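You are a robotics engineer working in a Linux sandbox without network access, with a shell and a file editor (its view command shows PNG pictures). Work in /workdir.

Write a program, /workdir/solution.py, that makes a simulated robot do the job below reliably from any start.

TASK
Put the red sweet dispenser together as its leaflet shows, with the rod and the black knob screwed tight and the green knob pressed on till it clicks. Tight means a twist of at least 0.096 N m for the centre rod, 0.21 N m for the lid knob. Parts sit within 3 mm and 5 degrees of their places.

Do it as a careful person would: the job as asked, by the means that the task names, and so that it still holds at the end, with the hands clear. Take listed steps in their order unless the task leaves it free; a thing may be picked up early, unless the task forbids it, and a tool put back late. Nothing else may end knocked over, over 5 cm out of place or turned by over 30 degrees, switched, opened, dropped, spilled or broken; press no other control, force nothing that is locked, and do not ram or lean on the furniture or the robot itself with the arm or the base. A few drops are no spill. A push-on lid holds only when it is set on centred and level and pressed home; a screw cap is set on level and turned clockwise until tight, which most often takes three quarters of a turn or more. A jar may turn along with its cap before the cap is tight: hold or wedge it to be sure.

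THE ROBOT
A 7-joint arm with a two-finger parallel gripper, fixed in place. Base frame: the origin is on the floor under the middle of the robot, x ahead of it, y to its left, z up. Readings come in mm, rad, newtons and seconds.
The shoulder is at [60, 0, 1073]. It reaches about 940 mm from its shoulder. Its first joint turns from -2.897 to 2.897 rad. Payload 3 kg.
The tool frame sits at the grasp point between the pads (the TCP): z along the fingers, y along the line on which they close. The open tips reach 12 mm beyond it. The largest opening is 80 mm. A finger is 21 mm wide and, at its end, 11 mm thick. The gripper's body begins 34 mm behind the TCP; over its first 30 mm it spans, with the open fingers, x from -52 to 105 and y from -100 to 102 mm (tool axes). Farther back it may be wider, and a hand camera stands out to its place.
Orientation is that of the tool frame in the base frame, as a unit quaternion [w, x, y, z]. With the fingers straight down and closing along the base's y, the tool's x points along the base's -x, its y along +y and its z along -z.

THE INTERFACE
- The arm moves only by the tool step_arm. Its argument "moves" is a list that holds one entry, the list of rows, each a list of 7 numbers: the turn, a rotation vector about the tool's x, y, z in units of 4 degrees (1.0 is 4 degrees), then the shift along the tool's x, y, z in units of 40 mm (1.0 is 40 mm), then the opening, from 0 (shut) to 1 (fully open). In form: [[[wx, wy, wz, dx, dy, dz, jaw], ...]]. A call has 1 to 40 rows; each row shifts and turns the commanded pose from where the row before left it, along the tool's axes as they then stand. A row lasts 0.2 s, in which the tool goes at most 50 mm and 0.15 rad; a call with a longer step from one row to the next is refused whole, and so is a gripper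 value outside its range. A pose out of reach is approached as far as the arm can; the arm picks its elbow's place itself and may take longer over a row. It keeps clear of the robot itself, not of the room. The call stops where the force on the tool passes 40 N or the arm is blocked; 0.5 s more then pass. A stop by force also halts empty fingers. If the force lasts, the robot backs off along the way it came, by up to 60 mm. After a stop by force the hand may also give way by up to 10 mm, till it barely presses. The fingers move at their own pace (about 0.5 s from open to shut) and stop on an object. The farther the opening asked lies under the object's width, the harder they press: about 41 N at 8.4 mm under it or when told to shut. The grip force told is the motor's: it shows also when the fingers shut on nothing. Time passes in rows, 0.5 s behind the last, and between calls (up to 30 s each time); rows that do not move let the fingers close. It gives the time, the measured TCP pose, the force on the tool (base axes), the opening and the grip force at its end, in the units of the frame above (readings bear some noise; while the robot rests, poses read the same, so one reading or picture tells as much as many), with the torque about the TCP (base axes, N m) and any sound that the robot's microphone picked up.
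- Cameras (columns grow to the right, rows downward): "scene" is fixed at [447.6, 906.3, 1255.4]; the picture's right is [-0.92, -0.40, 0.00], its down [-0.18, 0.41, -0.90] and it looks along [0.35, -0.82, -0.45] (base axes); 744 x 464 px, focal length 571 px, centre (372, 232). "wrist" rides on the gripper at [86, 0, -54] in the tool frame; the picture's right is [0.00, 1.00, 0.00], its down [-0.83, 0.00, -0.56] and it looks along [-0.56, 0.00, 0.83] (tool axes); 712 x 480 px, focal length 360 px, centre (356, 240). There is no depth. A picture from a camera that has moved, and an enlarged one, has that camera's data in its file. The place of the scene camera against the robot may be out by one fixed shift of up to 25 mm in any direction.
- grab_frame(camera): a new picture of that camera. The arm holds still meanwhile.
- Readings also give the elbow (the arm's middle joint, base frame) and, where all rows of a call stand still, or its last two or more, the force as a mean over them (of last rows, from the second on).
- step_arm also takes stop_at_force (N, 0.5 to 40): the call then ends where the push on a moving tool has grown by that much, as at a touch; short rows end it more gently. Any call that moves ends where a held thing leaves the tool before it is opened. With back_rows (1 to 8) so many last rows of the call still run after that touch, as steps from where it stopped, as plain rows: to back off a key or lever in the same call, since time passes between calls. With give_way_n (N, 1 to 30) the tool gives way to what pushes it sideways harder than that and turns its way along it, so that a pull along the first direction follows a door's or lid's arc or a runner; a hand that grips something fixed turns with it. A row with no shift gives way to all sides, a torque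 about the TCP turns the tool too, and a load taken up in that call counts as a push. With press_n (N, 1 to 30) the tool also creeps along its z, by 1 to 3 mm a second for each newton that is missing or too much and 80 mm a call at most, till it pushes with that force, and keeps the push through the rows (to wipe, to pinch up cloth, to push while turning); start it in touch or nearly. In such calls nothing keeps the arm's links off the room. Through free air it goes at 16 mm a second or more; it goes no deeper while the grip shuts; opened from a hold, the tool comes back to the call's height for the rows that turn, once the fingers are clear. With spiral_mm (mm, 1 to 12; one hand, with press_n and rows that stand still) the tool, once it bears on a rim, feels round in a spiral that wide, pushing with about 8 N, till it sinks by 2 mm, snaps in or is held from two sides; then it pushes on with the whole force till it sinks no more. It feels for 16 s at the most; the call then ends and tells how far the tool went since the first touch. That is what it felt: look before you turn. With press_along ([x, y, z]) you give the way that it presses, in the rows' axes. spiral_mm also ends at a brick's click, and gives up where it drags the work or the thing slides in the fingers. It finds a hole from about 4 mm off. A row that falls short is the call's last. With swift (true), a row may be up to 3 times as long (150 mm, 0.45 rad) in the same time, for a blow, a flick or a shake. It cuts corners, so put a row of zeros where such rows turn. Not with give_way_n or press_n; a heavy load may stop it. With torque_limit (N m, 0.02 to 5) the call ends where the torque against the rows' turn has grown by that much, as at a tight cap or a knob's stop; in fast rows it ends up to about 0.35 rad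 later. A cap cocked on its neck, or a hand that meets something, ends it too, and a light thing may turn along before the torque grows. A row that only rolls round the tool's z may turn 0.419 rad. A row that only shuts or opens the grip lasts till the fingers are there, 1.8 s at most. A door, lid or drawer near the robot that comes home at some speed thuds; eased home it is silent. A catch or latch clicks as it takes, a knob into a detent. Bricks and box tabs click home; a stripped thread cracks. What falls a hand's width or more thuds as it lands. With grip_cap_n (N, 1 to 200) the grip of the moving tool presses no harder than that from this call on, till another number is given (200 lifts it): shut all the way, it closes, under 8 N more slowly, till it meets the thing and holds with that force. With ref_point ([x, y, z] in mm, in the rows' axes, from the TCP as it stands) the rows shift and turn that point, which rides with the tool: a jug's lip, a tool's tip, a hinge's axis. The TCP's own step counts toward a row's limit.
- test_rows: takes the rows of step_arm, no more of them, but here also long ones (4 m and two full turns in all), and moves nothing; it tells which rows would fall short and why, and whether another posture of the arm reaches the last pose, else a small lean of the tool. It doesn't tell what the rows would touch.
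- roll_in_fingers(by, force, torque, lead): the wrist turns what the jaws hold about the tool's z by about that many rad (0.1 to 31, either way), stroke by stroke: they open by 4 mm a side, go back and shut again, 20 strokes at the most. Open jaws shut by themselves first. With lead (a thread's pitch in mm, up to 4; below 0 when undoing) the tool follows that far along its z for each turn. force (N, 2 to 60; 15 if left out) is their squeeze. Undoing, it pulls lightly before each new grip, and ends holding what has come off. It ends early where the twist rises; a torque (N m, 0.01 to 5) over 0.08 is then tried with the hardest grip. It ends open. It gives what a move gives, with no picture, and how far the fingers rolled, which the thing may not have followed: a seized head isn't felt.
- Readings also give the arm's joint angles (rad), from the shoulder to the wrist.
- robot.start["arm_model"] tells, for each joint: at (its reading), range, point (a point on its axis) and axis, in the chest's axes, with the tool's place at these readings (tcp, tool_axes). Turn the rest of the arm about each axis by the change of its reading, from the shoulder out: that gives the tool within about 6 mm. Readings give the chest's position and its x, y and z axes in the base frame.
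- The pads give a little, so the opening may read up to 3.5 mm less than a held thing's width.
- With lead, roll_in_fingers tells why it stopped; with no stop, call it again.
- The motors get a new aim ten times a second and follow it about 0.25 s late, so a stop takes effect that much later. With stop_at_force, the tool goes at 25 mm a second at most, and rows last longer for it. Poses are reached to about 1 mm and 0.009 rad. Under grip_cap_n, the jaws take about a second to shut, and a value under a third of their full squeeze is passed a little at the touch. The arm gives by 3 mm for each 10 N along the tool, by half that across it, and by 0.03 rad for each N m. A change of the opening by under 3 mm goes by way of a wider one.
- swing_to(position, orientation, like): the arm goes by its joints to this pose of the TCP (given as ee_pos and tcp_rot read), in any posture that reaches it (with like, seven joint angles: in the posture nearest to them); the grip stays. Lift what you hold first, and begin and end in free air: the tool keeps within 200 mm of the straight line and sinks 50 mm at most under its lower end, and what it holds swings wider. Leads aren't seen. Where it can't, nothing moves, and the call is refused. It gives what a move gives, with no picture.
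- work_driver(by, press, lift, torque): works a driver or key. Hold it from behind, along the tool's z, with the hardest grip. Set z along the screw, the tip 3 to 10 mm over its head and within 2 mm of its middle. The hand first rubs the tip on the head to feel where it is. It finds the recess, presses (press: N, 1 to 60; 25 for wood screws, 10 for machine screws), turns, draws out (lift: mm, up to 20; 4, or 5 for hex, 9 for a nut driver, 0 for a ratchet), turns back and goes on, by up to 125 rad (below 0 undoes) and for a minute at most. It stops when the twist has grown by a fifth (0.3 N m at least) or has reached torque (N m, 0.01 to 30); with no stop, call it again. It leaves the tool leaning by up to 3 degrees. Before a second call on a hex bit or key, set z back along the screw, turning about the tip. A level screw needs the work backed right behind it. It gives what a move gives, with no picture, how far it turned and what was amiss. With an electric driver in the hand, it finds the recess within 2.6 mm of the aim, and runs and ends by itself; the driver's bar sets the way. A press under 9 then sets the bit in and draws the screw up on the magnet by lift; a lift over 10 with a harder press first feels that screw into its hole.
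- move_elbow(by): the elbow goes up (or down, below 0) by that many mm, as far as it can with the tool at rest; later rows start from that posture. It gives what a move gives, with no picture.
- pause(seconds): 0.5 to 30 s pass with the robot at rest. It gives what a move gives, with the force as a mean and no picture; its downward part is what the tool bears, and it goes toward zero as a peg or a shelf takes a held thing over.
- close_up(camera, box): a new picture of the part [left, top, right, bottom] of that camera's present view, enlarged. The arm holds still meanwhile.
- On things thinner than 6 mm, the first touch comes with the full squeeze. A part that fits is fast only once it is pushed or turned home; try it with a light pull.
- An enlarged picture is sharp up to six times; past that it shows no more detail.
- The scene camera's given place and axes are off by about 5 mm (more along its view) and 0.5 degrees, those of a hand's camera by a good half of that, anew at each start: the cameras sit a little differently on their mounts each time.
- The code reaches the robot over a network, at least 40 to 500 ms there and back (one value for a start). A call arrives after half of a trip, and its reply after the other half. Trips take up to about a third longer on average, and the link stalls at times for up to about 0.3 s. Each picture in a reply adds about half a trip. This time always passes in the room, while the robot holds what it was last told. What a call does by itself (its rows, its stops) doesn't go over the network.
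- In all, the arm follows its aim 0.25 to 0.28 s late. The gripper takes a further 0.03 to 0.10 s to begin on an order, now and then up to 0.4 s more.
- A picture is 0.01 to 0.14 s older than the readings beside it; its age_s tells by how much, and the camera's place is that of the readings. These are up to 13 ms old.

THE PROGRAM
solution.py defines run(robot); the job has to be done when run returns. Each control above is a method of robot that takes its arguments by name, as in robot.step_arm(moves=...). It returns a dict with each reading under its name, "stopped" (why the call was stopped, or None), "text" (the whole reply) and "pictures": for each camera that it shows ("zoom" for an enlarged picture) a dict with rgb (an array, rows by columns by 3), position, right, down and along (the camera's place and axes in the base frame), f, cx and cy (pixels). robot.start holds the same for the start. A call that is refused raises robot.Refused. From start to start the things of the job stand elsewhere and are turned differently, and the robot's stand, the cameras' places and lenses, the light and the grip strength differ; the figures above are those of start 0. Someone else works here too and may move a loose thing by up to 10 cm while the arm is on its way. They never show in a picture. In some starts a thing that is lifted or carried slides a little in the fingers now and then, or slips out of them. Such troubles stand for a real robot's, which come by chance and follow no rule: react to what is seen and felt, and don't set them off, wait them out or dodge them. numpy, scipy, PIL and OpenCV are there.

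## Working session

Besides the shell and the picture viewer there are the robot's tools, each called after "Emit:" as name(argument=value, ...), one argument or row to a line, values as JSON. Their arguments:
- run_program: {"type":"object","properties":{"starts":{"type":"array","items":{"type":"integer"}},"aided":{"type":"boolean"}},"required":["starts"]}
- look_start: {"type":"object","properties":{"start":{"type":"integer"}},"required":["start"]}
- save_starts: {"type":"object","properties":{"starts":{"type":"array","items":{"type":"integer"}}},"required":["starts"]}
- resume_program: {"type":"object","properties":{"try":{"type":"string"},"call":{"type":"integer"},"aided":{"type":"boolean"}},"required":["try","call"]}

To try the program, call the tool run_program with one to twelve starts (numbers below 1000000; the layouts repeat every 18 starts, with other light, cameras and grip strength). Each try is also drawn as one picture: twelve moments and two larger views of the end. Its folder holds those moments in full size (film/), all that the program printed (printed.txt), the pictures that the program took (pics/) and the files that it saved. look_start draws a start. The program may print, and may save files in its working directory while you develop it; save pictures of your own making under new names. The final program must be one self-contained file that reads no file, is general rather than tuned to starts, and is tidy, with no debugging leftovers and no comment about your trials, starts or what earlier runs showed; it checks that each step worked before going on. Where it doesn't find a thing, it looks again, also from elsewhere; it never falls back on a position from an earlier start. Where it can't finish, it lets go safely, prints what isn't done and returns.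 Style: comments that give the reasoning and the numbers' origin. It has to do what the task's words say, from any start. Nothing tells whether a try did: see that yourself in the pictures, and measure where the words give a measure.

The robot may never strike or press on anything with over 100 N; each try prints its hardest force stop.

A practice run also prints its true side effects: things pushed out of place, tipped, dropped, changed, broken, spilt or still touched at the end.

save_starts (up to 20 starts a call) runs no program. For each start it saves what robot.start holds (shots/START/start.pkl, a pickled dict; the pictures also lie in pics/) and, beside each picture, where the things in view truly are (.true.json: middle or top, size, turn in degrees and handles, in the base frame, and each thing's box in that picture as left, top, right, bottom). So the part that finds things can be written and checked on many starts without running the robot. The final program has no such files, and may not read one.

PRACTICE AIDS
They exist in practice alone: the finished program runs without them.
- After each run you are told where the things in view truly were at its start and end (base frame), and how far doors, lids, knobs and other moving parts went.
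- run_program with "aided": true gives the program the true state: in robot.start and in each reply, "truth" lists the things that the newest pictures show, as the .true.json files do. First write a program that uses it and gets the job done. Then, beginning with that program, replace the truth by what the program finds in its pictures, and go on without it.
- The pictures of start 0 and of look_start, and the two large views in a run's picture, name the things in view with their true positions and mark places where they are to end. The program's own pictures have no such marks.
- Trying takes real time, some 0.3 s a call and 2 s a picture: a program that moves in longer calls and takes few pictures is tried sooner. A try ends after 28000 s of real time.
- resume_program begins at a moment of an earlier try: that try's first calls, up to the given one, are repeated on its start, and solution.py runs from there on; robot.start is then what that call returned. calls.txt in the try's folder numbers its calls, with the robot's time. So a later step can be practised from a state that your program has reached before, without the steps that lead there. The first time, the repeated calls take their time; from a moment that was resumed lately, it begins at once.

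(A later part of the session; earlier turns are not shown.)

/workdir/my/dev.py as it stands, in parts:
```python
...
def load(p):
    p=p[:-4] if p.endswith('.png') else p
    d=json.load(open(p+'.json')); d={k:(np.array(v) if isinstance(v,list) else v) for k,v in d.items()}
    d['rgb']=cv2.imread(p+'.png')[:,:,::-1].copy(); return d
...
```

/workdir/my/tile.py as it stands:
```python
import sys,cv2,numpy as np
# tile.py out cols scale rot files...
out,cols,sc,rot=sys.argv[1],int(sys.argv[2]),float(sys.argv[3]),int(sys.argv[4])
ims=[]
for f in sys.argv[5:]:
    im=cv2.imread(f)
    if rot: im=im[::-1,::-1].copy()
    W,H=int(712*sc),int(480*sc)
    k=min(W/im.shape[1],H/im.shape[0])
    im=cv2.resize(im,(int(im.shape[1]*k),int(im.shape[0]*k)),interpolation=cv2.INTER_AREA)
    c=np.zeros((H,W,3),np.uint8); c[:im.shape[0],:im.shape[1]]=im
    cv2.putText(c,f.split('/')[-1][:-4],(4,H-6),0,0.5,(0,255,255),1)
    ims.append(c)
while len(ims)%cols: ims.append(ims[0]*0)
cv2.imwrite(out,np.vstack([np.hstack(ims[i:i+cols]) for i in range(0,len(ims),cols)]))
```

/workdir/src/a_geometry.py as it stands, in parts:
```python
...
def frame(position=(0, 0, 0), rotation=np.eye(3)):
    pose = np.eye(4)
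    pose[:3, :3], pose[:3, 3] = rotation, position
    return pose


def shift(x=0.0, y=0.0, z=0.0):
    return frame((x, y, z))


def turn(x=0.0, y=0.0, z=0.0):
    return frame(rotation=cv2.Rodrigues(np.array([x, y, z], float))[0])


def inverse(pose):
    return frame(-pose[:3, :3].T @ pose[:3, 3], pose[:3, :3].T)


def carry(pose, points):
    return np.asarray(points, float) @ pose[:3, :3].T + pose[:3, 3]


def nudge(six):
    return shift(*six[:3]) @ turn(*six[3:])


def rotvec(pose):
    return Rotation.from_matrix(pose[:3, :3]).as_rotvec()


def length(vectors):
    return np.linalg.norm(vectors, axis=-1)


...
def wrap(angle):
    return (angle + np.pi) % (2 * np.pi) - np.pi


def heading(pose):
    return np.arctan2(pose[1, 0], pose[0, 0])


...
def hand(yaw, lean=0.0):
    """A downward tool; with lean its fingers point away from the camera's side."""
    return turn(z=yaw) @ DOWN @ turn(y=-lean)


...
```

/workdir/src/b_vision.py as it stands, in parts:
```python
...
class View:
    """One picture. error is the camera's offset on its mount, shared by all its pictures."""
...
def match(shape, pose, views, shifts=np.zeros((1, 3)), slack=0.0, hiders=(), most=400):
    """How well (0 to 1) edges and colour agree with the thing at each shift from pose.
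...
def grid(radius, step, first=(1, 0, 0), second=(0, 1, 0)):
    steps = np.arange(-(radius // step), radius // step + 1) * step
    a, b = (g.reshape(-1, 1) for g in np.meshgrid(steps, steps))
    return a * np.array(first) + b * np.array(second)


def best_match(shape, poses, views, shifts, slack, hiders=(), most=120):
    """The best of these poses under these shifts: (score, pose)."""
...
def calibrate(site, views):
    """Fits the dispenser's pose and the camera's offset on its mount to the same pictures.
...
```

View /workdir/my/t1.png

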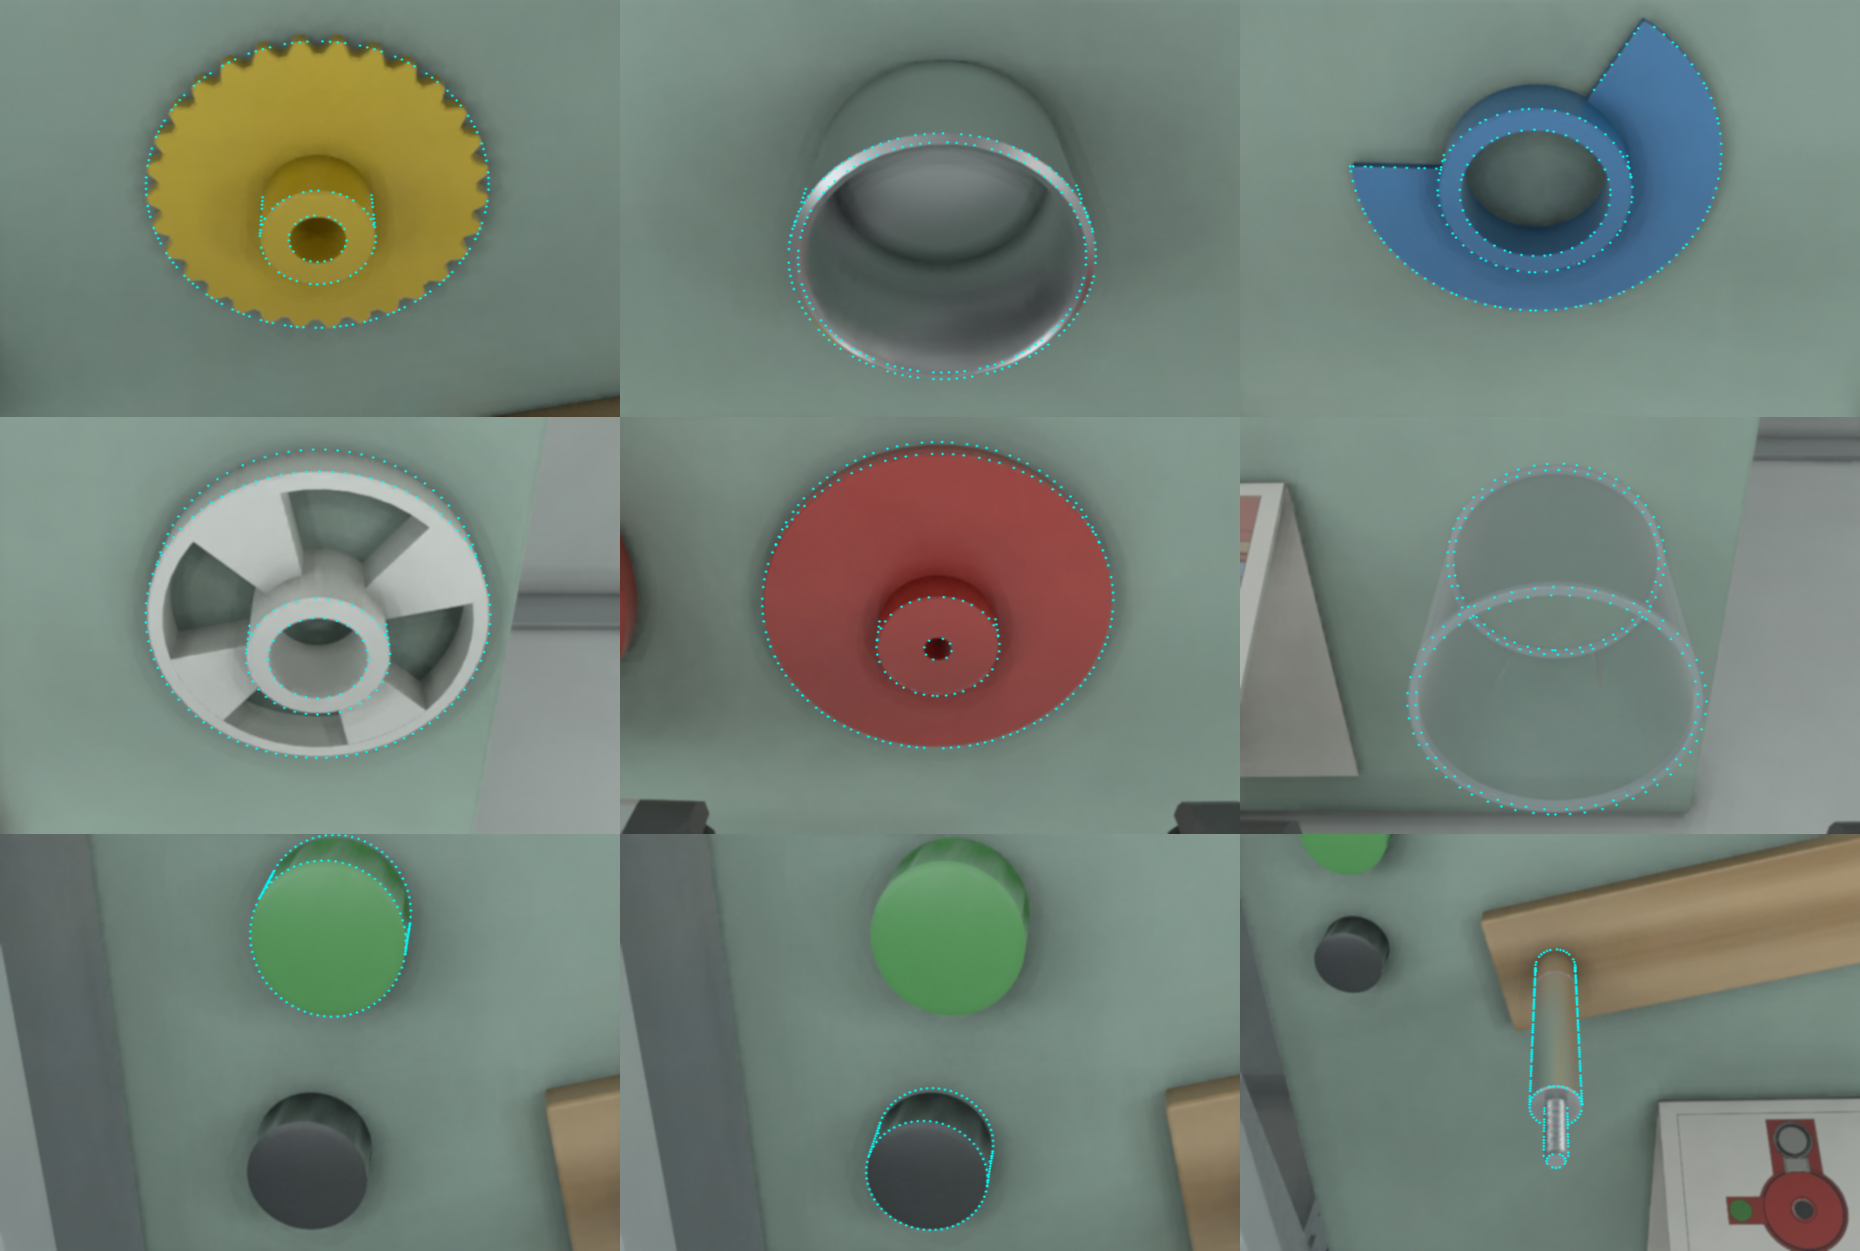

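View /workdir/start0/pics/000_scene.png

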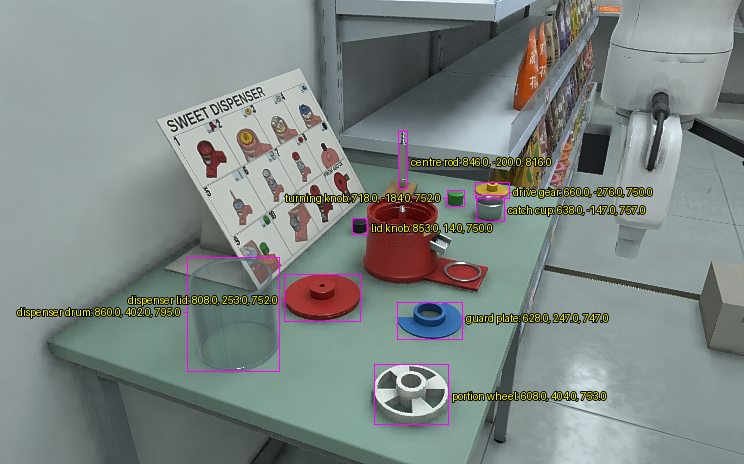

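```bash
cd /workdir; ls runs runs/007_start1 runs/007_start1/pics runs/005_start1/pics; cat runs/007_start1/printed.txt | head -50; cat shots/1/pics/*scene*.true.json | head -100
```

```text
runs:
002_start0
003_start1
004_start1
005_start1
006_start1
007_start1

runs/005_start1/pics:
000_scene.json
000_scene.png
000_wrist.json
000_wrist.png
034_wrist.json
034_wrist.png
037_wrist.json
037_wrist.png
038_zoom.json
038_zoom.png
040_wrist.json
040_wrist.png
041_zoom.json
041_zoom.png
044_wrist.json
044_wrist.png
045_zoom.json
045_zoom.png
048_wrist.json
048_wrist.png
049_zoom.json
049_zoom.png
052_wrist.json
052_wrist.png
053_zoom.json
053_zoom.png
056_wrist.json
056_wrist.png
057_zoom.json
057_zoom.png
059_wrist.json
059_wrist.png
060_zoom.json
060_zoom.png
063_wrist.json
063_wrist.png
064_zoom.json
064_zoom.png
066_wrist.json
066_wrist.png
067_zoom.json
067_zoom.png
070_wrist.json
070_wrist.png
072_wrist.json
072_wrist.png
074_wrist.json
074_wrist.png
077_wrist.json
077_wrist.png

runs/007_start1:
calls.txt
film
film.png
pics
printed.txt
solution.py

runs/007_start1/pics:
000_scene.json
000_scene.png
000_wrist.json
000_wrist.png
004_wrist.json
004_wrist.png
008_wrist.json
008_wrist.png
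012_wrist.json
012_wrist.png
015_wrist.json
015_wrist.png
019_wrist.json
019_wrist.png
023_wrist.json
023_wrist.png
026_wrist.json
026_wrist.png
030_wrist.json
030_wrist.png
034_wrist.json
034_wrist.png
037_wrist.json
037_wrist.png
go [ 520    0 1000] err [0.5 0.  0.8] [-0.11  0.23  0.  ] F [-0.7, 0.1, 0.3] w 80.4 None []
go [633.5  54.5 880. ] err [0.  0.5 0. ] [ 0.   -0.11  0.  ] F [0.7, -0.2, 0.4] w 80.4 None []
mount [ 85.78  -0.39 -53.82] [-0.000e+00  1.000e+00  7.000e-04 -8.272e-01  5.000e-04 -5.619e-01
 -5.619e-01 -6.000e-04  8.272e-01] [0. 0. 0.]
go [633.5  54.5 880. ] err [ 0.1 -0.1 -0.3] [0.01 0.16 0.38] F [0.6, 0.5, -0.4] w 80.4 None []
mount [ 86.66  -0.62 -53.69] [ 1.000e-04  1.000e+00  1.000e-04 -8.266e-01  1.000e-04 -5.627e-01
 -5.628e-01 -0.000e+00  8.265e-01] [0.  0.  0.1]
go [633.5  54.5 880. ] err [ 0.2 -0.4  0. ] [ 0.01 -0.32 -0.06] F [0.8, 1.2, -1.0] w 80.4 None []
mount [ 85.55   0.25 -53.64] [ 3.000e-04  1.000e+00 -0.000e+00 -8.275e-01  3.000e-04 -5.614e-01
 -5.615e-01  2.000e-04  8.275e-01] [-0.3  0.2 -0.1]
go [633.5  54.5 960. ] err [-0.6  0.1 -0.7] [-0.25  0.07  0.11] F [-0.5, -0.3, -0.1] w 80.4 None []
mount [ 85.57   0.45 -53.66] [ 7.000e-04  1.000e+00 -0.000e+00 -8.275e-01  6.000e-04 -5.615e-01
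 -5.614e-01  4.000e-04  8.275e-01] [ 0.2 -0.1  0.2]
go [633.5  54.5 960. ] err [ 0.3 -0.1  0.3] [ 0.4  -0.15 -0.32] F [0.8, -0.7, -0.1] w 80.4 None []
mount [ 85.41  -0.82 -53.9 ] [ 1.600e-03  1.000e+00  0.000e+00 -8.270e-01  1.300e-03 -5.622e-01
 -5.621e-01  9.000e-04  8.270e-01] [-0.1  0.1 -0.3]
go [633.5  54.5 960. ] err [-0.2  0.1  0.2] [-0.15  0.17  0.06] F [0.0, -0.1, -0.8] w 80.4 None []
mount [ 86.72  -0.62 -53.75] [ 2.000e-04  1.000e+00 -1.500e-03 -8.272e-01 -8.000e-04 -5.620e-01
 -5.620e-01  1.400e-03  8.272e-01] [0.  0.  0.4]
go [633.5  54.5 900. ] err [ 0.4  0.4 -0.4] [-0.02  0.04  0.11] F [0.4, -0.2, 0.2] w 80.4 None []
mount [ 86.28  -0.61 -53.5 ] [ 4.000e-04  1.000e+00 -4.000e-04 -8.268e-01  1.000e-04 -5.626e-01
 -5.626e-01  5.000e-04  8.268e-01] [0.  0.1 0.2]
go [ 480   55 1080] err [-0.7  0.1 -1. ] [-0.11 -0.52  0.01] F [-0.3, 0.1, 0.6] w 80.4 None []
mount [ 85.58  -0.53 -53.7 ] [ 3.000e-04  1.000e+00 -2.000e-04 -8.264e-01  1.000e-04 -5.630e-01
 -5.630e-01  4.000e-04  8.264e-01] [ 0.2  0.  -0.2]
go [ 500  300 1080] err [ 1.4 -1.2  1. ] [ 0.23 -0.05 -0.03] F [-0.7, -0.6, 0.1] w 80.4 None []
mount [ 85.75  -0.54 -53.7 ] [-3.000e-04  1.000e+00 -1.000e-04 -8.270e-01 -2.000e-04 -5.622e-01
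 -5.622e-01 -1.000e-04  8.270e-01] [-0.1  0.   0. ]
go [ 480 -190 1080] err [-0.7  0.8  1. ] [ 0.23  0.06 -0.03] F [-1.0, -0.4, -0.8] w 80.4 None []
mount [ 85.74  -0.46 -53.9 ] [ 1.000e-04  1.000e+00  5.000e-04 -8.271e-01  2.000e-04 -5.619e-01
 -5.619e-01 -4.000e-04  8.271e-01] [0.2 0.1 0. ]
{"time_s": 0.0, "things": [{"name": "drive gear", "centre": [592.0, -215.0, 750.0], "size": [76.0, 76.0, 20.0], "yaw": 85.0, "tilt": 0, "foot_top_z": [740.0, 760.0], "box": [425, 216, 463, 233]}, {"name": "portion wheel", "centre": [565.0, 394.0, 753.0], "size": [90.0, 90.0, 26.0], "yaw": -167.0, "tilt": 0, "foot_top_z": [740.0, 766.0], "box": [304, 376, 385, 437]}, {"name": "guard plate", "centre": [489.0, 240.0, 747.0], "size": [95.0, 72.0, 15.0], "yaw": 118.0, "tilt": 0, "foot_top_z": [740.0, 755.0], "box": [415, 329, 481, 371]}, {"name": "dispenser drum", "centre": [834.0, 360.0, 795.0], "size": [108.0, 108.0, 110.0], "yaw": -113.0, "tilt": 0, "foot_top_z": [740.0, 850.0], "box": [102, 259, 204, 377]}, {"name": "dispenser lid", "centre": [653.0, 223.0, 752.0], "size": [118.0, 118.0, 24.0], "yaw": -124.0, "tilt": 0, "foot_top_z": [740.0, 764.0], "box": [289, 300, 373, 347]}, {"name": "catch cup", "centre": [474.0, -155.0, 757.0], "size": [55.0, 54.0, 34.0], "yaw": 50.0, "tilt": 0, "foot_top_z": [740.0, 774.0], "box": [485, 222, 515, 249]}, {"name": "centre rod", "centre": [712.0, -238.0, 816.0], "size": [18.0, 18.0, 128.0], "yaw": -77.0, "tilt": 0, "foot_top_z": [752.0, 879.0], "box": [386, 152, 395, 208]}, {"name": "lid knob", "centre": [706.0, -330.0, 750.0], "size": [30.0, 30.0, 20.0], "yaw": 166.0, "tilt": 0, "foot_top_z": [740.0, 760.0], "box": [399, 194, 412, 207]}, {"name": "turning knob", "centre": [646.0, -322.0, 752.0], "size": [34.0, 34.0, 24.0], "yaw": -113.0, "tilt":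 0, "foot_top_z": [740.0, 764.0], "box": [423, 196, 439, 211]}, {"name": "dispenser base", "centre": [594.0, 31.0, 795.0], "size": [180.0, 210.0, 111.0], "yaw": -90.0, "tilt": 0, "foot_top_z": [740.0, 851.0], "box": [342, 207, 474, 299]}, {"name": "peg board", "centre": [699.0, -182.0, 754.0], "size": [170.0, 60.0, 28.0], "yaw": -77.0, "tilt": 0, "foot_top_z": [740.0, 768.0]}]}
```

```bash
cd /workdir; python3 - <<'E'
import pickle,numpy as np,json,glob
np.set_printoptions(precision=1,suppress=True,linewidth=200)
s=pickle.load(open('shots/1/start.pkl','rb'))
print({k:(v if k not in('pictures','text','arm_model') else '...') for k,v in s.items()})
print(s['arm_model'])
for i in range(18):
    s=pickle.load(open(f'shots/{i}/start.pkl','rb'))
    t=json.load(open(glob.glob(f'shots/{i}/pics/*scene*.true.json')[0]))['things']
    d={x['name']:x for x in t}
    print(i,s['chest position'],s['ee_pos'],s['tcp_rot'],d['dispenser base']['yaw'],' '.join('%s:%d'%(n.split()[-1][:3] if 'knob' not in n else n[:3]+'k',np.hypot(x['centre'][0]-60,x['centre'][1])) for n,x in d.items()))
E
```

```text
{'stopped': None, 'text': '...', 'time': 0.0, 'ee_pos': [462.9, -69.4, 1025.2], 'tcp_rot': [0.0, 0.0, 1.0, 0.0], 'force': [-0.4, 0.9, 0.2], 'moment': [-0.03, -0.01, 0.01], 'grip_width': 80.4, 'grip_force': 0.1, 'joint angles': [-0.152, -0.365, -0.019, 2.581, -0.009, 0.925, -0.164], 'elbow': [25.9, 5.0, 1398.9], 'chest position': [0.0, 0.2, 1072.9], 'chest axes': [[1.0, 0.0, 0.0], [0.0, 1.0, 0.0], [0.0, 0.0, 1.0]], 'pictures': '...', 'arm_model': '...'}
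{'at': [-0.15115, -0.36425, -0.01902, 2.58152, -0.00838, 0.92415, -0.16389], 'range': [[-2.86234, 2.86234], [-1.72788, 1.72788], [-2.86234, 2.86234], [0.10472, 3.03687], [-2.86234, 2.86234], [-0.57596, 3.12414], [-3.64774, 2.07694]], 'point': [[60.0, 0.0, 0.0], [60.0, 0.0, 0.0], [-51.3, 17.0, 295.3], [24.6, 3.8, 324.7], [376.0, -55.0, 159.2], [376.0, -55.0, 159.2], [462.8, -69.3, 52.2]], 'axis': [[0.0, 0.0, 1.0], [0.1506, 0.9886, 0.0], [-0.3522, 0.0536, 0.9344], [0.1681, 0.9857, 0.0068], [0.7875, -0.1302, -0.6024], [0.1631, 0.9866, 0.0], [0.0001, 0.0, -1.0]], 'slides': [False, False, False, False, False, False, False], 'tcp': [462.8, -69.3, -47.8], 'tool_axes': [[-1.0, -0.0001, -0.0001], [-0.0001, 1.0, 0.0], [0.0001, 0.0, -1.0]]}Traceback (most recent call last):
  File "<stdin>", line 10, in <module>
KeyError: 'dispenser base'
```

```bash
cd /workdir; python3 my/tile.py my/t2.png 3 0.85 0 runs/005_start1/pics/038_zoom.png runs/005_start1/pics/041_zoom.png runs/005_start1/pics/045_zoom.png runs/005_start1/pics/049_zoom.png runs/005_start1/pics/053_zoom.png runs/005_start1/pics/060_zoom.png
```

```text
(no output)
```

View /workdir/my/t2.png

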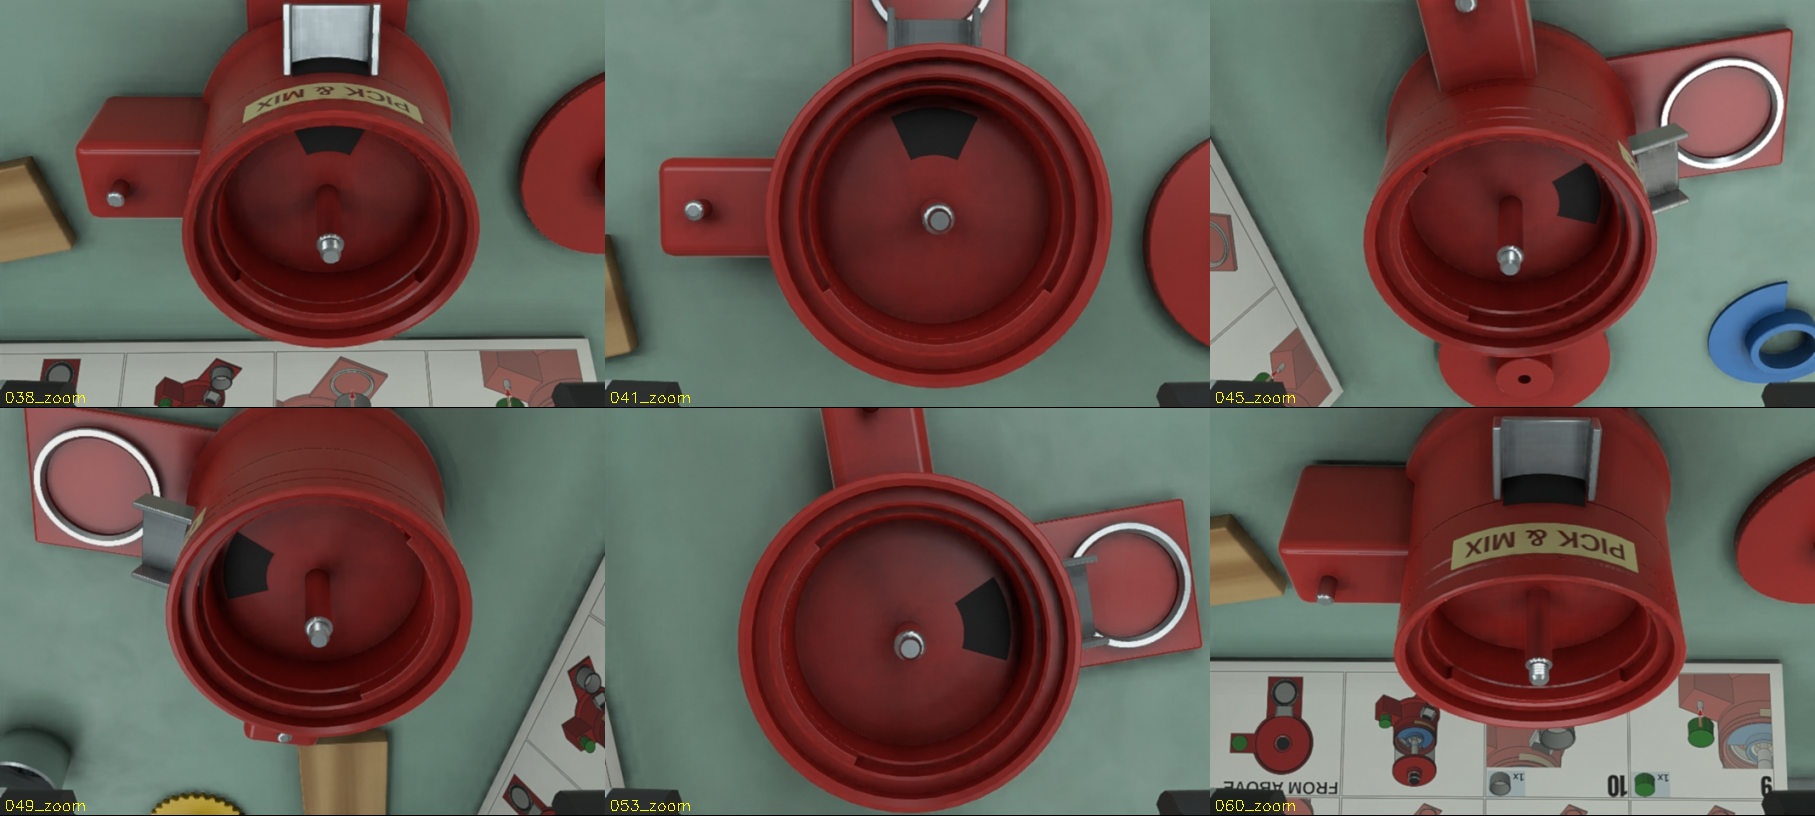

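```bash
cd /workdir; cat > src/c_arm.py <<'E'
# ---------------------------------------------------------------- moving

def between(a, b, step, turn_step):
    """Poses on the straight way from a to b, without a."""
    move, spin = b[:3, 3] - a[:3, 3], rotvec(inverse(a) @ b)
    count = max(1, int(np.ceil(max(length(move) / step, length(spin) / turn_step))))
    return [shift(*move * t) @ a @ turn(*spin * t) for t in np.arange(1, count + 1) / count]


class Arm:
    """The robot's controls in terms of poses."""

    def __init__(self, robot):
        self.robot = robot
        self.error = np.zeros(6)        # of the hand camera on its mount
        self.offset = np.zeros(3)       # of the pose readings against the camera's places
        self.jaw = 1.0
        self.take(robot.start)

    def take(self, reply):
        w, x, y, z = reply["tcp_rot"]
        self.reading = frame(reply["ee_pos"], Rotation.from_quat([x, y, z, w]).as_matrix())
        self.reply, self.width, self.force = reply, reply["grip_width"], np.array(reply["force"])
        return reply

    @property
    def pose(self):
        return shift(*self.offset) @ self.reading

    def rows(self, poses, step=40.0, turn_step=0.13):
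        rows, last = [], self.pose
        for goal in poses:
            for pose in between(last, goal, step, turn_step):
                change = inverse(last) @ pose
                rows.append([*rotvec(change) / (4 * DEG), *change[:3, 3] / 40, self.jaw])
                last = pose
        return np.array(rows).reshape(-1, 7).tolist()

    def still(self, count):
        return [[0, 0, 0, 0, 0, 0, self.jaw]] * count

    def step(self, rows, **options):
        return self.take(self.robot.step_arm(moves=[rows], **options))

    def follow(self, poses, step=40.0, turn_step=0.13, settle=1, **options):
        """Goes through these poses; tells whether nothing stopped it."""
        rows = self.rows(poses, step, turn_step) + self.still(settle)
        for first in range(0, len(rows), 40):
            reply = self.step(rows[first:first + 40], **options)
            if reply["stopped"] or "out of reach" in reply["text"]:
                return False
        return True

    def grip(self, opening, **options):
        self.jaw = float(np.clip(opening / 80, 0, 1))
        self.step(self.still(1), **options)

    def look(self, point=None, radius=0.0):
        """A picture of the hand camera, enlarged to the ball round point if there is one."""
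        if point is None:
            picture = self.robot.grab_frame(camera="wrist")["pictures"]["wrist"]
        else:
            lens = self.robot.start["pictures"]["wrist"]
            size = np.array(lens["rgb"].shape[1::-1])
            local = carry(inverse(self.pose @ MOUNT @ nudge(self.error)), point)
            half = size / 2 * np.clip(2 * lens["f"] * radius / max(local[2], 1) / size[1], 1 / 6, 1)
            middle = np.clip(local[:2] / max(local[2], 1) * lens["f"] + size / 2, half, size - half)
            box = np.rint(np.r_[middle - half, middle + half]).astype(int).tolist()
            picture = self.robot.close_up(camera="wrist", box=box)["pictures"]["zoom"]
        view = View(picture, self.error, self.width)
        self.offset = view.tool[:3, 3] - self.reading[:3, 3]
        return view


E
cat > my/x1.py <<'E'
np.set_printoptions(precision=2,suppress=True,linewidth=170)
def show(T): return np.r_[T[:3,3],rotvec(T)/DEG]
def say(a,tag,site,text=False):
    r=a.reply
    print(tag,show(inverse(site)@a.pose@inverse(DOWN)),'F',r['force'],'M',r['moment'],'w',r['grip_width'],'g',r['grip_force'],r['stopped'],'t',r['time'])
    if text: print('    ',[l for l in r['text'].split('\n') if l.split(':')[0] not in ('time','ee_pos','tcp_rot','force','moment','grip_width','grip_force','joint angles','elbow','chest position','chest axes')])
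def cal(a,site):
    V=[]
    for yaw,lean,z in [(0,-25,220),(85,0,140),(0,0,140),(-85,0,140),(0,25,160)]:
        a.follow([site@shift(0,0,z)@hand(yaw*DEG,lean*DEG)],settle=3); V.append(a.look())
    site=calibrate(site,V); print('site',show(site),a.error,a.offset); return site
def pick(a,site,shape,T,z,width,yaw=0,hi=60):
    G=lambda T: shift(*T[:3,3])@shift(0,0,z)@hand(yaw)
    a.grip(80)
    a.follow([shift(0,0,930-a.pose[2,3])@a.pose,shift(0,0,930-G(T)[2,3])@G(T),shift(0,0,hi)@G(T)],settle=2)
    v=a.look()
    s,T=best_match(shape,[T@turn(z=k*DEG) for k in (range(0,360,6) if shape is GUARD else [0])],[v],grid(24,1.5),1.0)
    T=fit(shape,T,[v],np.array([3,3,0,0,0,3*(shape is GUARD)])); print('found',s,show(T))
    if shape is GUARD: yaw=wrap(heading(T)) if abs(wrap(heading(T)))<np.pi/2 else heading(T)-np.sign(heading(T))*1.57
    a.follow([shift(0,0,hi)@G(T)]); a.follow([shift(0,0,25)@G(T)]); a.follow([G(T)],stop_at_force=6); say(a,'down',site)
    a.grip(0); say(a,'shut',site,1); held=inverse(a.pose)@T
    a.step(a.still(3)); say(a,'shut2',site)
    a.follow([shift(0,0,30)@a.pose],step=10)
    return held
def inhand(a,shape,held):
    v=a.look(); T=a.pose@held
    T2=fit(shape,T,[v],np.array([2,2,2,2,2,2*(shape is GUARD)]))
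    print('inhand',match(shape,T2,[v],slack=.4),show(inverse(T)@T2))
    return inverse(a.pose)@T2
def place(a,site,shape,held,z0,z1,keyed=False):
    a.follow([shift(0,0,930-a.pose[2,3])@a.pose])
    yaw=0 if keyed else heading(inverse(site)@a.pose@held)
    P=lambda z: site@shift(0,0,z)@turn(z=yaw)@inverse(held)
    a.follow([P(160),P(z0+6)],settle=2)
    held=inhand(a,shape,held)
    a.follow([P(z0+4)],settle=2); print('part',show(inverse(site)@a.pose@held))
    a.follow([P(z1-4)],step=5,stop_at_force=4); say(a,'touch',site,1); print('part',show(inverse(site)@a.pose@held))
    a.step(a.still(3),press_n=8,spiral_mm=2); say(a,'press',site,1); print('part',show(inverse(site)@a.pose@held))
    return held
def leave(a,site,shape,held):
    T=a.pose@held
    a.grip(a.width+8); say(a,'open',site)
    a.follow([shift(0,0,50)@a.pose],step=15); a.grip(80)
    v=a.look(); T2=fit(shape,T,[v],np.array([2,2,2,2,2,2*(shape is GUARD)]),hiders=[(BASE,site)])
    print('rests',match(shape,T2,[v],slack=.4,hiders=[(BASE,site)]),show(inverse(site)@T2))
def run(robot):
    a=Arm(robot); site=cal(a,shift(633,55,740))
    for shape,T,z,w,z1 in [(GEAR,shift(592,-215,740),19,24,66),(WHEEL,shift(565,394,740),27.5,36,71),(GUARD,shift(478,246,740),16.5,48,85)]:
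        held=pick(a,site,shape,T,z,w); held=inhand(a,shape,held)
        held=place(a,site,shape,held,111,z1,shape is GUARD); leave(a,site,shape,held)
    held=pick(a,site,ROD,shift(712,-238,752),96,18); held=inhand(a,ROD,held)
    held=place(a,site,ROD,held,111,100)
    a.look()
    for i in range(6):
        a.take(robot.roll_in_fingers(by=6.3,force=15,torque=0.14,lead=1.25)); say(a,'roll',site,1)
        if i==2: a.look()
    a.follow([shift(0,0,50)@a.pose],step=15); a.look()
E
cat src/a_*.py src/b_*.py src/c_*.py my/x1.py > solution.py
```

```text
(no output)
```

Emit:
run_program(
  starts=[1],
  aided=true,
)

```text
start 1: the program ran to its end; ended at 350 s after 96 calls; force stops 1, the hardest at 40 N; side effects: none; picture: runs/008_start1/film.png
truly, at the start (base frame, mm): drive gear middle [592.0, -215.0, 750.0], turned 85.0 degrees; portion wheel middle [565.0, 394.0, 753.0], turned -167.0 degrees; guard plate middle [489.0, 240.0, 747.0], turned 118.0 degrees; dispenser drum middle [834.0, 360.0, 795.0], turned -113.0 degrees; dispenser lid middle [653.0, 223.0, 752.0], turned -124.0 degrees; catch cup middle [474.0, -155.0, 757.0], turned 50.0 degrees; centre rod middle [712.0, -238.0, 816.0], turned -77.0 degrees; lid knob middle [706.0, -330.0, 750.0], turned 166.0 degrees; turning knob middle [646.0, -322.0, 752.0], turned -113.0 degrees; dispenser base middle [594.0, 31.0, 795.0], turned -90.0 degrees; peg board middle [699.0, -182.0, 754.0], turned -77.0 degrees
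truly, at the end (base frame, mm): drive gear middle [628.0, 74.0, 816.0], turned 87.0 degrees; portion wheel middle [479.0, 376.0, 753.0], turned -165.0 degrees; guard plate middle [616.0, 73.0, 835.0], turned -88.0 degrees; dispenser drum middle [834.0, 360.0, 795.0], turned -113.0 degrees; dispenser lid middle [653.0, 223.0, 752.0], turned -124.0 degrees; catch cup middle [474.0, -155.0, 757.0], turned 50.0 degrees; centre rod middle [628.0, 74.0, 908.0], turned -171.0 degrees; lid knob middle [706.0, -330.0, 750.0], turned 166.0 degrees; turning knob middle [646.0, -322.0, 752.0], turned -113.0 degrees; dispenser base middle [590.0, 48.0, 795.0], turned -87.0 degrees; dispenser leaflet middle [888.0, 28.0, 873.0], turned -89.0 degrees; peg board middle [699.0, -182.0, 754.0], turned -77.0 degrees
.11 115.    -0.19   0.25   0.3 ]
touch [ -1.59  -0.66 206.59   0.57  -0.23  -0.27] F [-3.6, 0.7, -0.5] M [-0.04, -0.05, 0.06] w 17.1 g 33.4 stopped in row 3: the force on the tool changed by as much as was asked; the commanded pose now lies on the row's line, as far along as the tool got t 159.7
     ["joints allow a turn about the tool's z of: [2.094, -3.84]", 'stops so far: 1, the hardest at 40 N', "stopped in row 3: the force on the tool changed by as much as was asked; the commanded pose now lies on the row's line, as far along as the tool got"]
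part [ -0.81  -0.62 110.4   -0.07  -0.33  -0.16]
press [ -1.49  -0.56 205.59   0.69  -0.34  -0.39] F [1.2, -1.4, 7.2] M [-0.15, -0.05, -0.01] w 17.1 g 32.9 None t 176.9
     ['mean force: [-1.52, -0.63, 7.11]', "joints allow a turn about the tool's z of: [2.094, -3.84]", 'the tool went since the first touch: [0.0, 0.0, -0.6]', 'stops so far: 1, the hardest at 40 N']
part [ -0.52  -0.33 109.4    0.04  -0.44  -0.28]
roll [ -2.03  -0.9  204.58   1.49   0.    -1.42] F [-0.8, -1.0, -0.5] M [-0.01, -0.02, 0.0] w 28.3 g 0.1 None t 204.7
     ['mean force: [0.29, 0.02, -0.14]', 'stops so far: 1, the hardest at 40 N', 'fingers rolled: 6.301', 'strokes: 4']
roll [ -2.63  -0.9  202.88   1.72  -0.23  -2.22] F [0.4, 0.2, 0.6] M [0.0, 0.04, -0.01] w 28.5 g 0.0 None t 232.2
     ['mean force: [-0.08, 0.0, 0.08]', 'stops so far: 1, the hardest at 40 N', 'fingers rolled: 6.301', 'strokes: 4']
roll [ -0.53  -0.9  202.28   1.95  -0.23  -3.37] F [-0.4, 0.0, -0.6] M [0.01, 0.02, 0.01] w 28.5 g 0.1 None t 260.3
     ['mean force: [-0.13, 0.21, -0.16]', 'stops so far: 1, the hardest at 40 N', 'fingers rolled: 6.301', 'strokes: 4']
roll [ -1.54  -0.67 201.84   2.06   0.    -4.74] F [0.5, 0.3, -0.1] M [0.0, -0.02, 0.0] w 28.5 g 0.1 None t 288.6
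     ['mean force: [0.08, -0.08, -0.27]', 'stops so far: 1, the hardest at 40 N', 'fingers rolled: 6.301', 'strokes: 4']
roll [ -2.34  -0.77 200.74   2.41   0.    -5.78] F [-0.4, -0.7, 0.0] M [0.03, 0.0, 0.01] w 28.5 g 0.1 None t 316.9
     ['mean force: [-0.14, -0.11, -0.19]', 'stops so far: 1, the hardest at 40 N', 'fingers rolled: 6.301', 'strokes: 4']
roll [ -1.84  -1.17 200.24   1.27  -2.03  87.87] F [-0.1, 0.1, -0.1] M [-0.01, -0.03, 0.01] w 28.3 g 0.0 the twist at the wrist rose to the torque asked for t 347.5
     ['mean force: [0.3, 0.01, -0.17]', 'stops so far: 1, the hardest at 40 N', 'fingers rolled: 1.1', 'strokes: 4', 'stopped: the twist at the wrist rose to the torque asked for']
```

```bash
cd /workdir; cut -c1-330 runs/008_start1/printed.txt | sed 's/"joints allow[^"]*", //; s/the commanded pose now.*got//' | head -80
```

```text
site [633.36  54.69 740.39   0.     0.    -0.07] [-1.76  0.4  -1.54  0.   -0.   -0.  ] [ 0.26 -0.45 -0.08]
found 0.8905228758169934 [ 592.14 -215.98  740.      0.      0.      0.  ]
down [ -40.32 -271.59   18.75    0.     -0.23    0.07] F [-0.1, 0.1, -0.9] M [0.03, 0.0, 0.0] w 80.4 g 0.0 None t 28.8
shut [ -40.32 -271.49   18.85   -0.11   -0.23    0.07] F [0.2, 0.3, -0.2] M [-0.02, 0.0, -0.01] w 23.0 g 32.9 None t 30.0
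     ['mean force: [0.3, -0.08, 0.63]', "joints allow a turn about the tool's z of: [3.142, -3.84]"]
shut2 [ -40.32 -271.49   18.85   -0.11   -0.23    0.07] F [-0.5, 0.1, -0.1] M [0.0, -0.01, 0.0] w 23.0 g 33.0 None t 31.2
inhand [0.62] [-0.02 -0.5  -0.43  0.35 -0.44 -0.  ]
inhand [0.74] [-0.25 -0.11  0.04 -0.31  0.27 -0.  ]
part [  0.01  -1.28 115.29  -0.18   0.28   0.3 ]
touch [  0.49   0.04 103.41  -0.23   0.11  -0.27] F [-0.3, -0.4, 0.0] M [-0.01, 0.0, 0.02] w 23.0 g 32.8 stopped in row 8: the force on the tool changed by as much as was asked;  t 41.6
     ["stopped in row 8: the force on the tool changed by as much as was asked; "]
part [-0.45  0.17 83.79 -0.07  0.17 -0.27]
press [-0.91  0.04 84.51 -0.11 -0.46  0.3 ] F [0.3, -0.7, -0.6] M [-0.02, 0.03, 0.01] w 23.0 g 32.9 stopped in row 3: it sank and bears again, or is held from two sides; the commanded pose is now the measured one t 51.0
     ['mean force: [-1.3, -0.3, 5.55]', 'the tool went since the first touch: [-1.8, 0.3, -0.3]', 'stopped in row 3: it sank and bears again, or is held from two sides; the commanded pose is now the measured one']
part [-1.66  0.2  64.88  0.05 -0.4   0.3 ]
open [-0.91  0.04 84.41 -0.11 -0.46  0.3 ] F [0.3, -0.4, 0.4] M [-0.01, -0.01, -0.01] w 31.1 g 0.1 None t 52.0
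rests [0.59] [-0.9   0.41 64.88  0.02 -0.23  0.3 ]
found 0.012532947605271615 [541.17 382.37 740.     0.     0.     0.  ]
down [-92.2  328.34  27.23   0.11   0.23   0.07] F [0.3, -0.6, 0.6] M [0.03, -0.01, -0.03] w 79.6 g 0.1 None t 64.9
shut [-92.6  328.24  27.63   0.11   0.23   0.07] F [0.9, 0.9, 0.4] M [-0.02, -0.01, 0.03] w 0.0 g 25.2 None t 66.3
     ['mean force: [0.02, 0.13, 0.03]', "joints allow a turn about the tool's z of: [1.92, -4.887]"]
shut2 [-92.6  328.24  27.63   0.11   0.23   0.07] F [0.0, 0.3, -0.8] M [-0.01, -0.03, -0.04] w 0.0 g 26.1 None t 67.6
inhand [0.01] [-0.15  0.14 -0.15 -0.26  0.31  0.  ]
inhand [0.02] [ 0.06 -0.11 -0.12 -0.06 -0.09 -0.  ]
part [ -0.64  -0.22 115.    -0.09  -0.01  -0.16]
touch [  0.13   1.51 122.29   0.34   0.    -0.16] F [-0.8, 0.4, 0.8] M [-0.02, 0.01, 0.02] w 0.0 g 25.4 stopped in row 6: the force on the tool changed by as much as was asked;  t 77.9
     ["stopped in row 6: the force on the tool changed by as much as was asked; "]
part [ 0.16  0.98 94.   -0.09 -0.01 -0.16]
press [ -3.57   4.11 122.69   0.11  -0.23  -0.5 ] F [-0.7, 0.3, 0.9] M [0.02, 0.04, 0.01] w 0.0 g 0.1 stopped in row 3: the force on the tool passed its limit at 40 N (the readings are from after the stop); the commanded pose is now the measured one t 83.7
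     ['mean force: [-0.99, -0.67, 7.82]', 'the tool went since the first touch: [-3.7, 2.5, 0.4]', 'stops so far: 1, the hardest at 40 N', 'stopped in row 3: the force on the tool passed its limit at 40 N (the readings are from after the stop); the commanded pose is n
part [-3.43  3.47 94.4  -0.32 -0.24 -0.5 ]
open [ -3.47   3.91 122.29   0.23  -0.23  -0.5 ] F [0.7, 0.0, 0.6] M [0.0, 0.0, -0.03] w 8.0 g 0.0 None t 84.7
rests [0.] [-3.38  3.23 93.94 -0.67 -0.54 -0.5 ]
found 0.9575163398692811 [ 478.68  233.89  740.     -0.     -0.   -150.94]
down [-154.79  180.03   16.44    0.     -0.12  -61.11] F [0.8, 0.6, 0.5] M [0.0, 0.04, 0.01] w 80.2 g 0.1 None t 100.0
shut [-154.79  179.93   16.44    0.     -0.12  -61.11] F [0.5, 0.3, -1.2] M [0.0, 0.01, 0.04] w 45.9 g 32.8 None t 101.7
     ['mean force: [-0.02, 0.06, -0.29]', 'stops so far: 1, the hardest at 40 N']
shut2 [-154.79  179.93   16.44    0.     -0.12  -61.11] F [-0.8, 0.0, 0.4] M [0.0, 0.01, 0.02] w 45.9 g 32.9 None t 103.0
inhand [0.9] [-0.54  0.24 -0.12 -0.04 -0.09 -1.06]
inhand [0.89] [-0.14 -0.03  0.08 -0.02 -0.13  0.2 ]
part [  0.08  -0.76 115.19   0.25   0.13   0.1 ]
touch [  0.12  -0.81 111.94   0.13   0.13  90.72] F [0.2, -0.4, 0.8] M [0.01, -0.03, -0.02] w 45.9 g 32.6 stopped in row 6: the force on the tool changed by as much as was asked;  t 115.7
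     ['stops so far: 1, the hardest at 40 N', "stopped in row 6: the force on the tool changed by as much as was asked; "]
part [-0.05  0.12 95.08 -0.15 -0.12  0.1 ]
press [ -1.77  -2.91 103.94  -0.26  -0.39  93.56] F [8.1, 11.9, 3.9] M [0.07, 0.01, -0.1] w 45.9 g 33.4 None t 133.5
     ['mean force: [-0.25, 0.98, 7.04]', 'the tool went since the first touch: [-1.8, -1.3, -0.3]', 'stops so far: 1, the hardest at 40 N']
part [-1.83 -1.96 87.08 -0.06 -0.69  2.94]
open [ -1.57  -2.91 103.94  -0.26  -0.39  93.56] F [0.3, 0.2, 0.1] M [-0.03, 0.0, 0.02] w 53.6 g 0.1 None t 134.9
rests [0.88] [-2.12  0.05 86.2   0.61 -0.09  3.26]
found 0.8402941176470587 [ 712.3  -238.88  752.      0.      0.      0.  ]
down [  79.3  -292.68  107.64    0.      0.     -0.04] F [0.5, -0.7, -0.6] M [0.02, 0.02, -0.01] w 79.7 g 0.2 None t 147.9
shut [  79.4  -292.68  107.74    0.      0.     -0.04] F [0.2, 0.4, 0.7] M [0.02, -0.01, 0.0] w 17.1 g 32.8 None t 149.1
     ['mean force: [-0.05, 0.04, 0.14]', 'stops so far: 1, the hardest at 40 N']
shut2 [  79.3  -292.68  107.74    0.      0.     -0.04] F [-0.4, 0.1, 0.7] M [0.02, 0.0, 0.02] w 17.1 g 33.0 None t 150.3
inhand [0.77] [ 0.92 -0.22 -0.26 -0.66 -0.16  0.  ]
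inhand [0.79] [-0.43  0.1   0.21  0.02  0.06 -0.  ]
part [ -0.07  -1.11 115.    -0.19   0.25   0.3 ]
touch [ -1.59  -0.66 206.59   0.57  -0.23  -0.27] F [-3.6, 0.7, -0.5] M [-0.04, -0.05, 0.06] w 17.1 g 33.4 stopped in row 3: the force on the tool changed by as much as was asked;  t 159.7
     ['stops so far: 1, the hardest at 40 N', "stopped in row 3: the force on the tool changed by as much as was asked; "]
part [ -0.81  -0.62 110.4   -0.07  -0.33  -0.16]
press [ -1.49  -0.56 205.59   0.69  -0.34  -0.39] F [1.2, -1.4, 7.2] M [-0.15, -0.05, -0.01] w 17.1 g 32.9 None t 176.9
     ['mean force: [-1.52, -0.63, 7.11]', 'the tool went since the first touch: [0.0, 0.0, -0.6]', 'stops so far: 1, the hardest at 40 N']
part [ -0.52  -0.33 109.4    0.04  -0.44  -0.28]
roll [ -2.03  -0.9  204.58   1.49   0.    -1.42] F [-0.8, -1.0, -0.5] M [-0.01, -0.02, 0.0] w 28.3 g 0.1 None t 204.7
     ['mean force: [0.29, 0.02, -0.14]', 'stops so far: 1, the hardest at 40 N', 'fingers rolled: 6.301', 'strokes: 4']
roll [ -2.63  -0.9  202.88   1.72  -0.23  -2.22] F [0.4, 0.2, 0.6] M [0.0, 0.04, -0.01] w 28.5 g 0.0 None t 232.2
     ['mean force: [-0.08, 0.0, 0.08]', 'stops so far: 1, the hardest at 40 N', 'fingers rolled: 6.301', 'strokes: 4']
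roll [ -0.53  -0.9  202.28   1.95  -0.23  -3.37] F [-0.4, 0.0, -0.6] M [0.01, 0.02, 0.01] w 28.5 g 0.1 None t 260.3
     ['mean force: [-0.13, 0.21, -0.16]', 'stops so far: 1, the hardest at 40 N', 'fingers rolled: 6.301', 'strokes: 4']
roll [ -1.54  -0.67 201.84   2.06   0.    -4.74] F [0.5, 0.3, -0.1] M [0.0, -0.02, 0.0] w 28.5 g 0.1 None t 288.6
     ['mean force: [0.08, -0.08, -0.27]', 'stops so far: 1, the hardest at 40 N', 'fingers rolled: 6.301', 'strokes: 4']
roll [ -2.34  -0.77 200.74   2.41   0.    -5.78] F [-0.4, -0.7, 0.0] M [0.03, 0.0, 0.01] w 28.5 g 0.1 None t 316.9
     ['mean force: [-0.14, -0.11, -0.19]', 'stops so far: 1, the hardest at 40 N', 'fingers rolled: 6.301', 'strokes: 4']
roll [ -1.84  -1.17 200.24   1.27  -2.03  87.87] F [-0.1, 0.1, -0.1] M [-0.01, -0.03, 0.01] w 28.3 g 0.0 the twist at the wrist rose to the torque asked for t 347.5
     ['mean force: [0.3, 0.01, -0.17]', 'stops so far: 1, the hardest at 40 N', 'fingers rolled: 1.1', 'strokes: 4', 'stopped: the twist at the wrist rose to the torque asked for']
```

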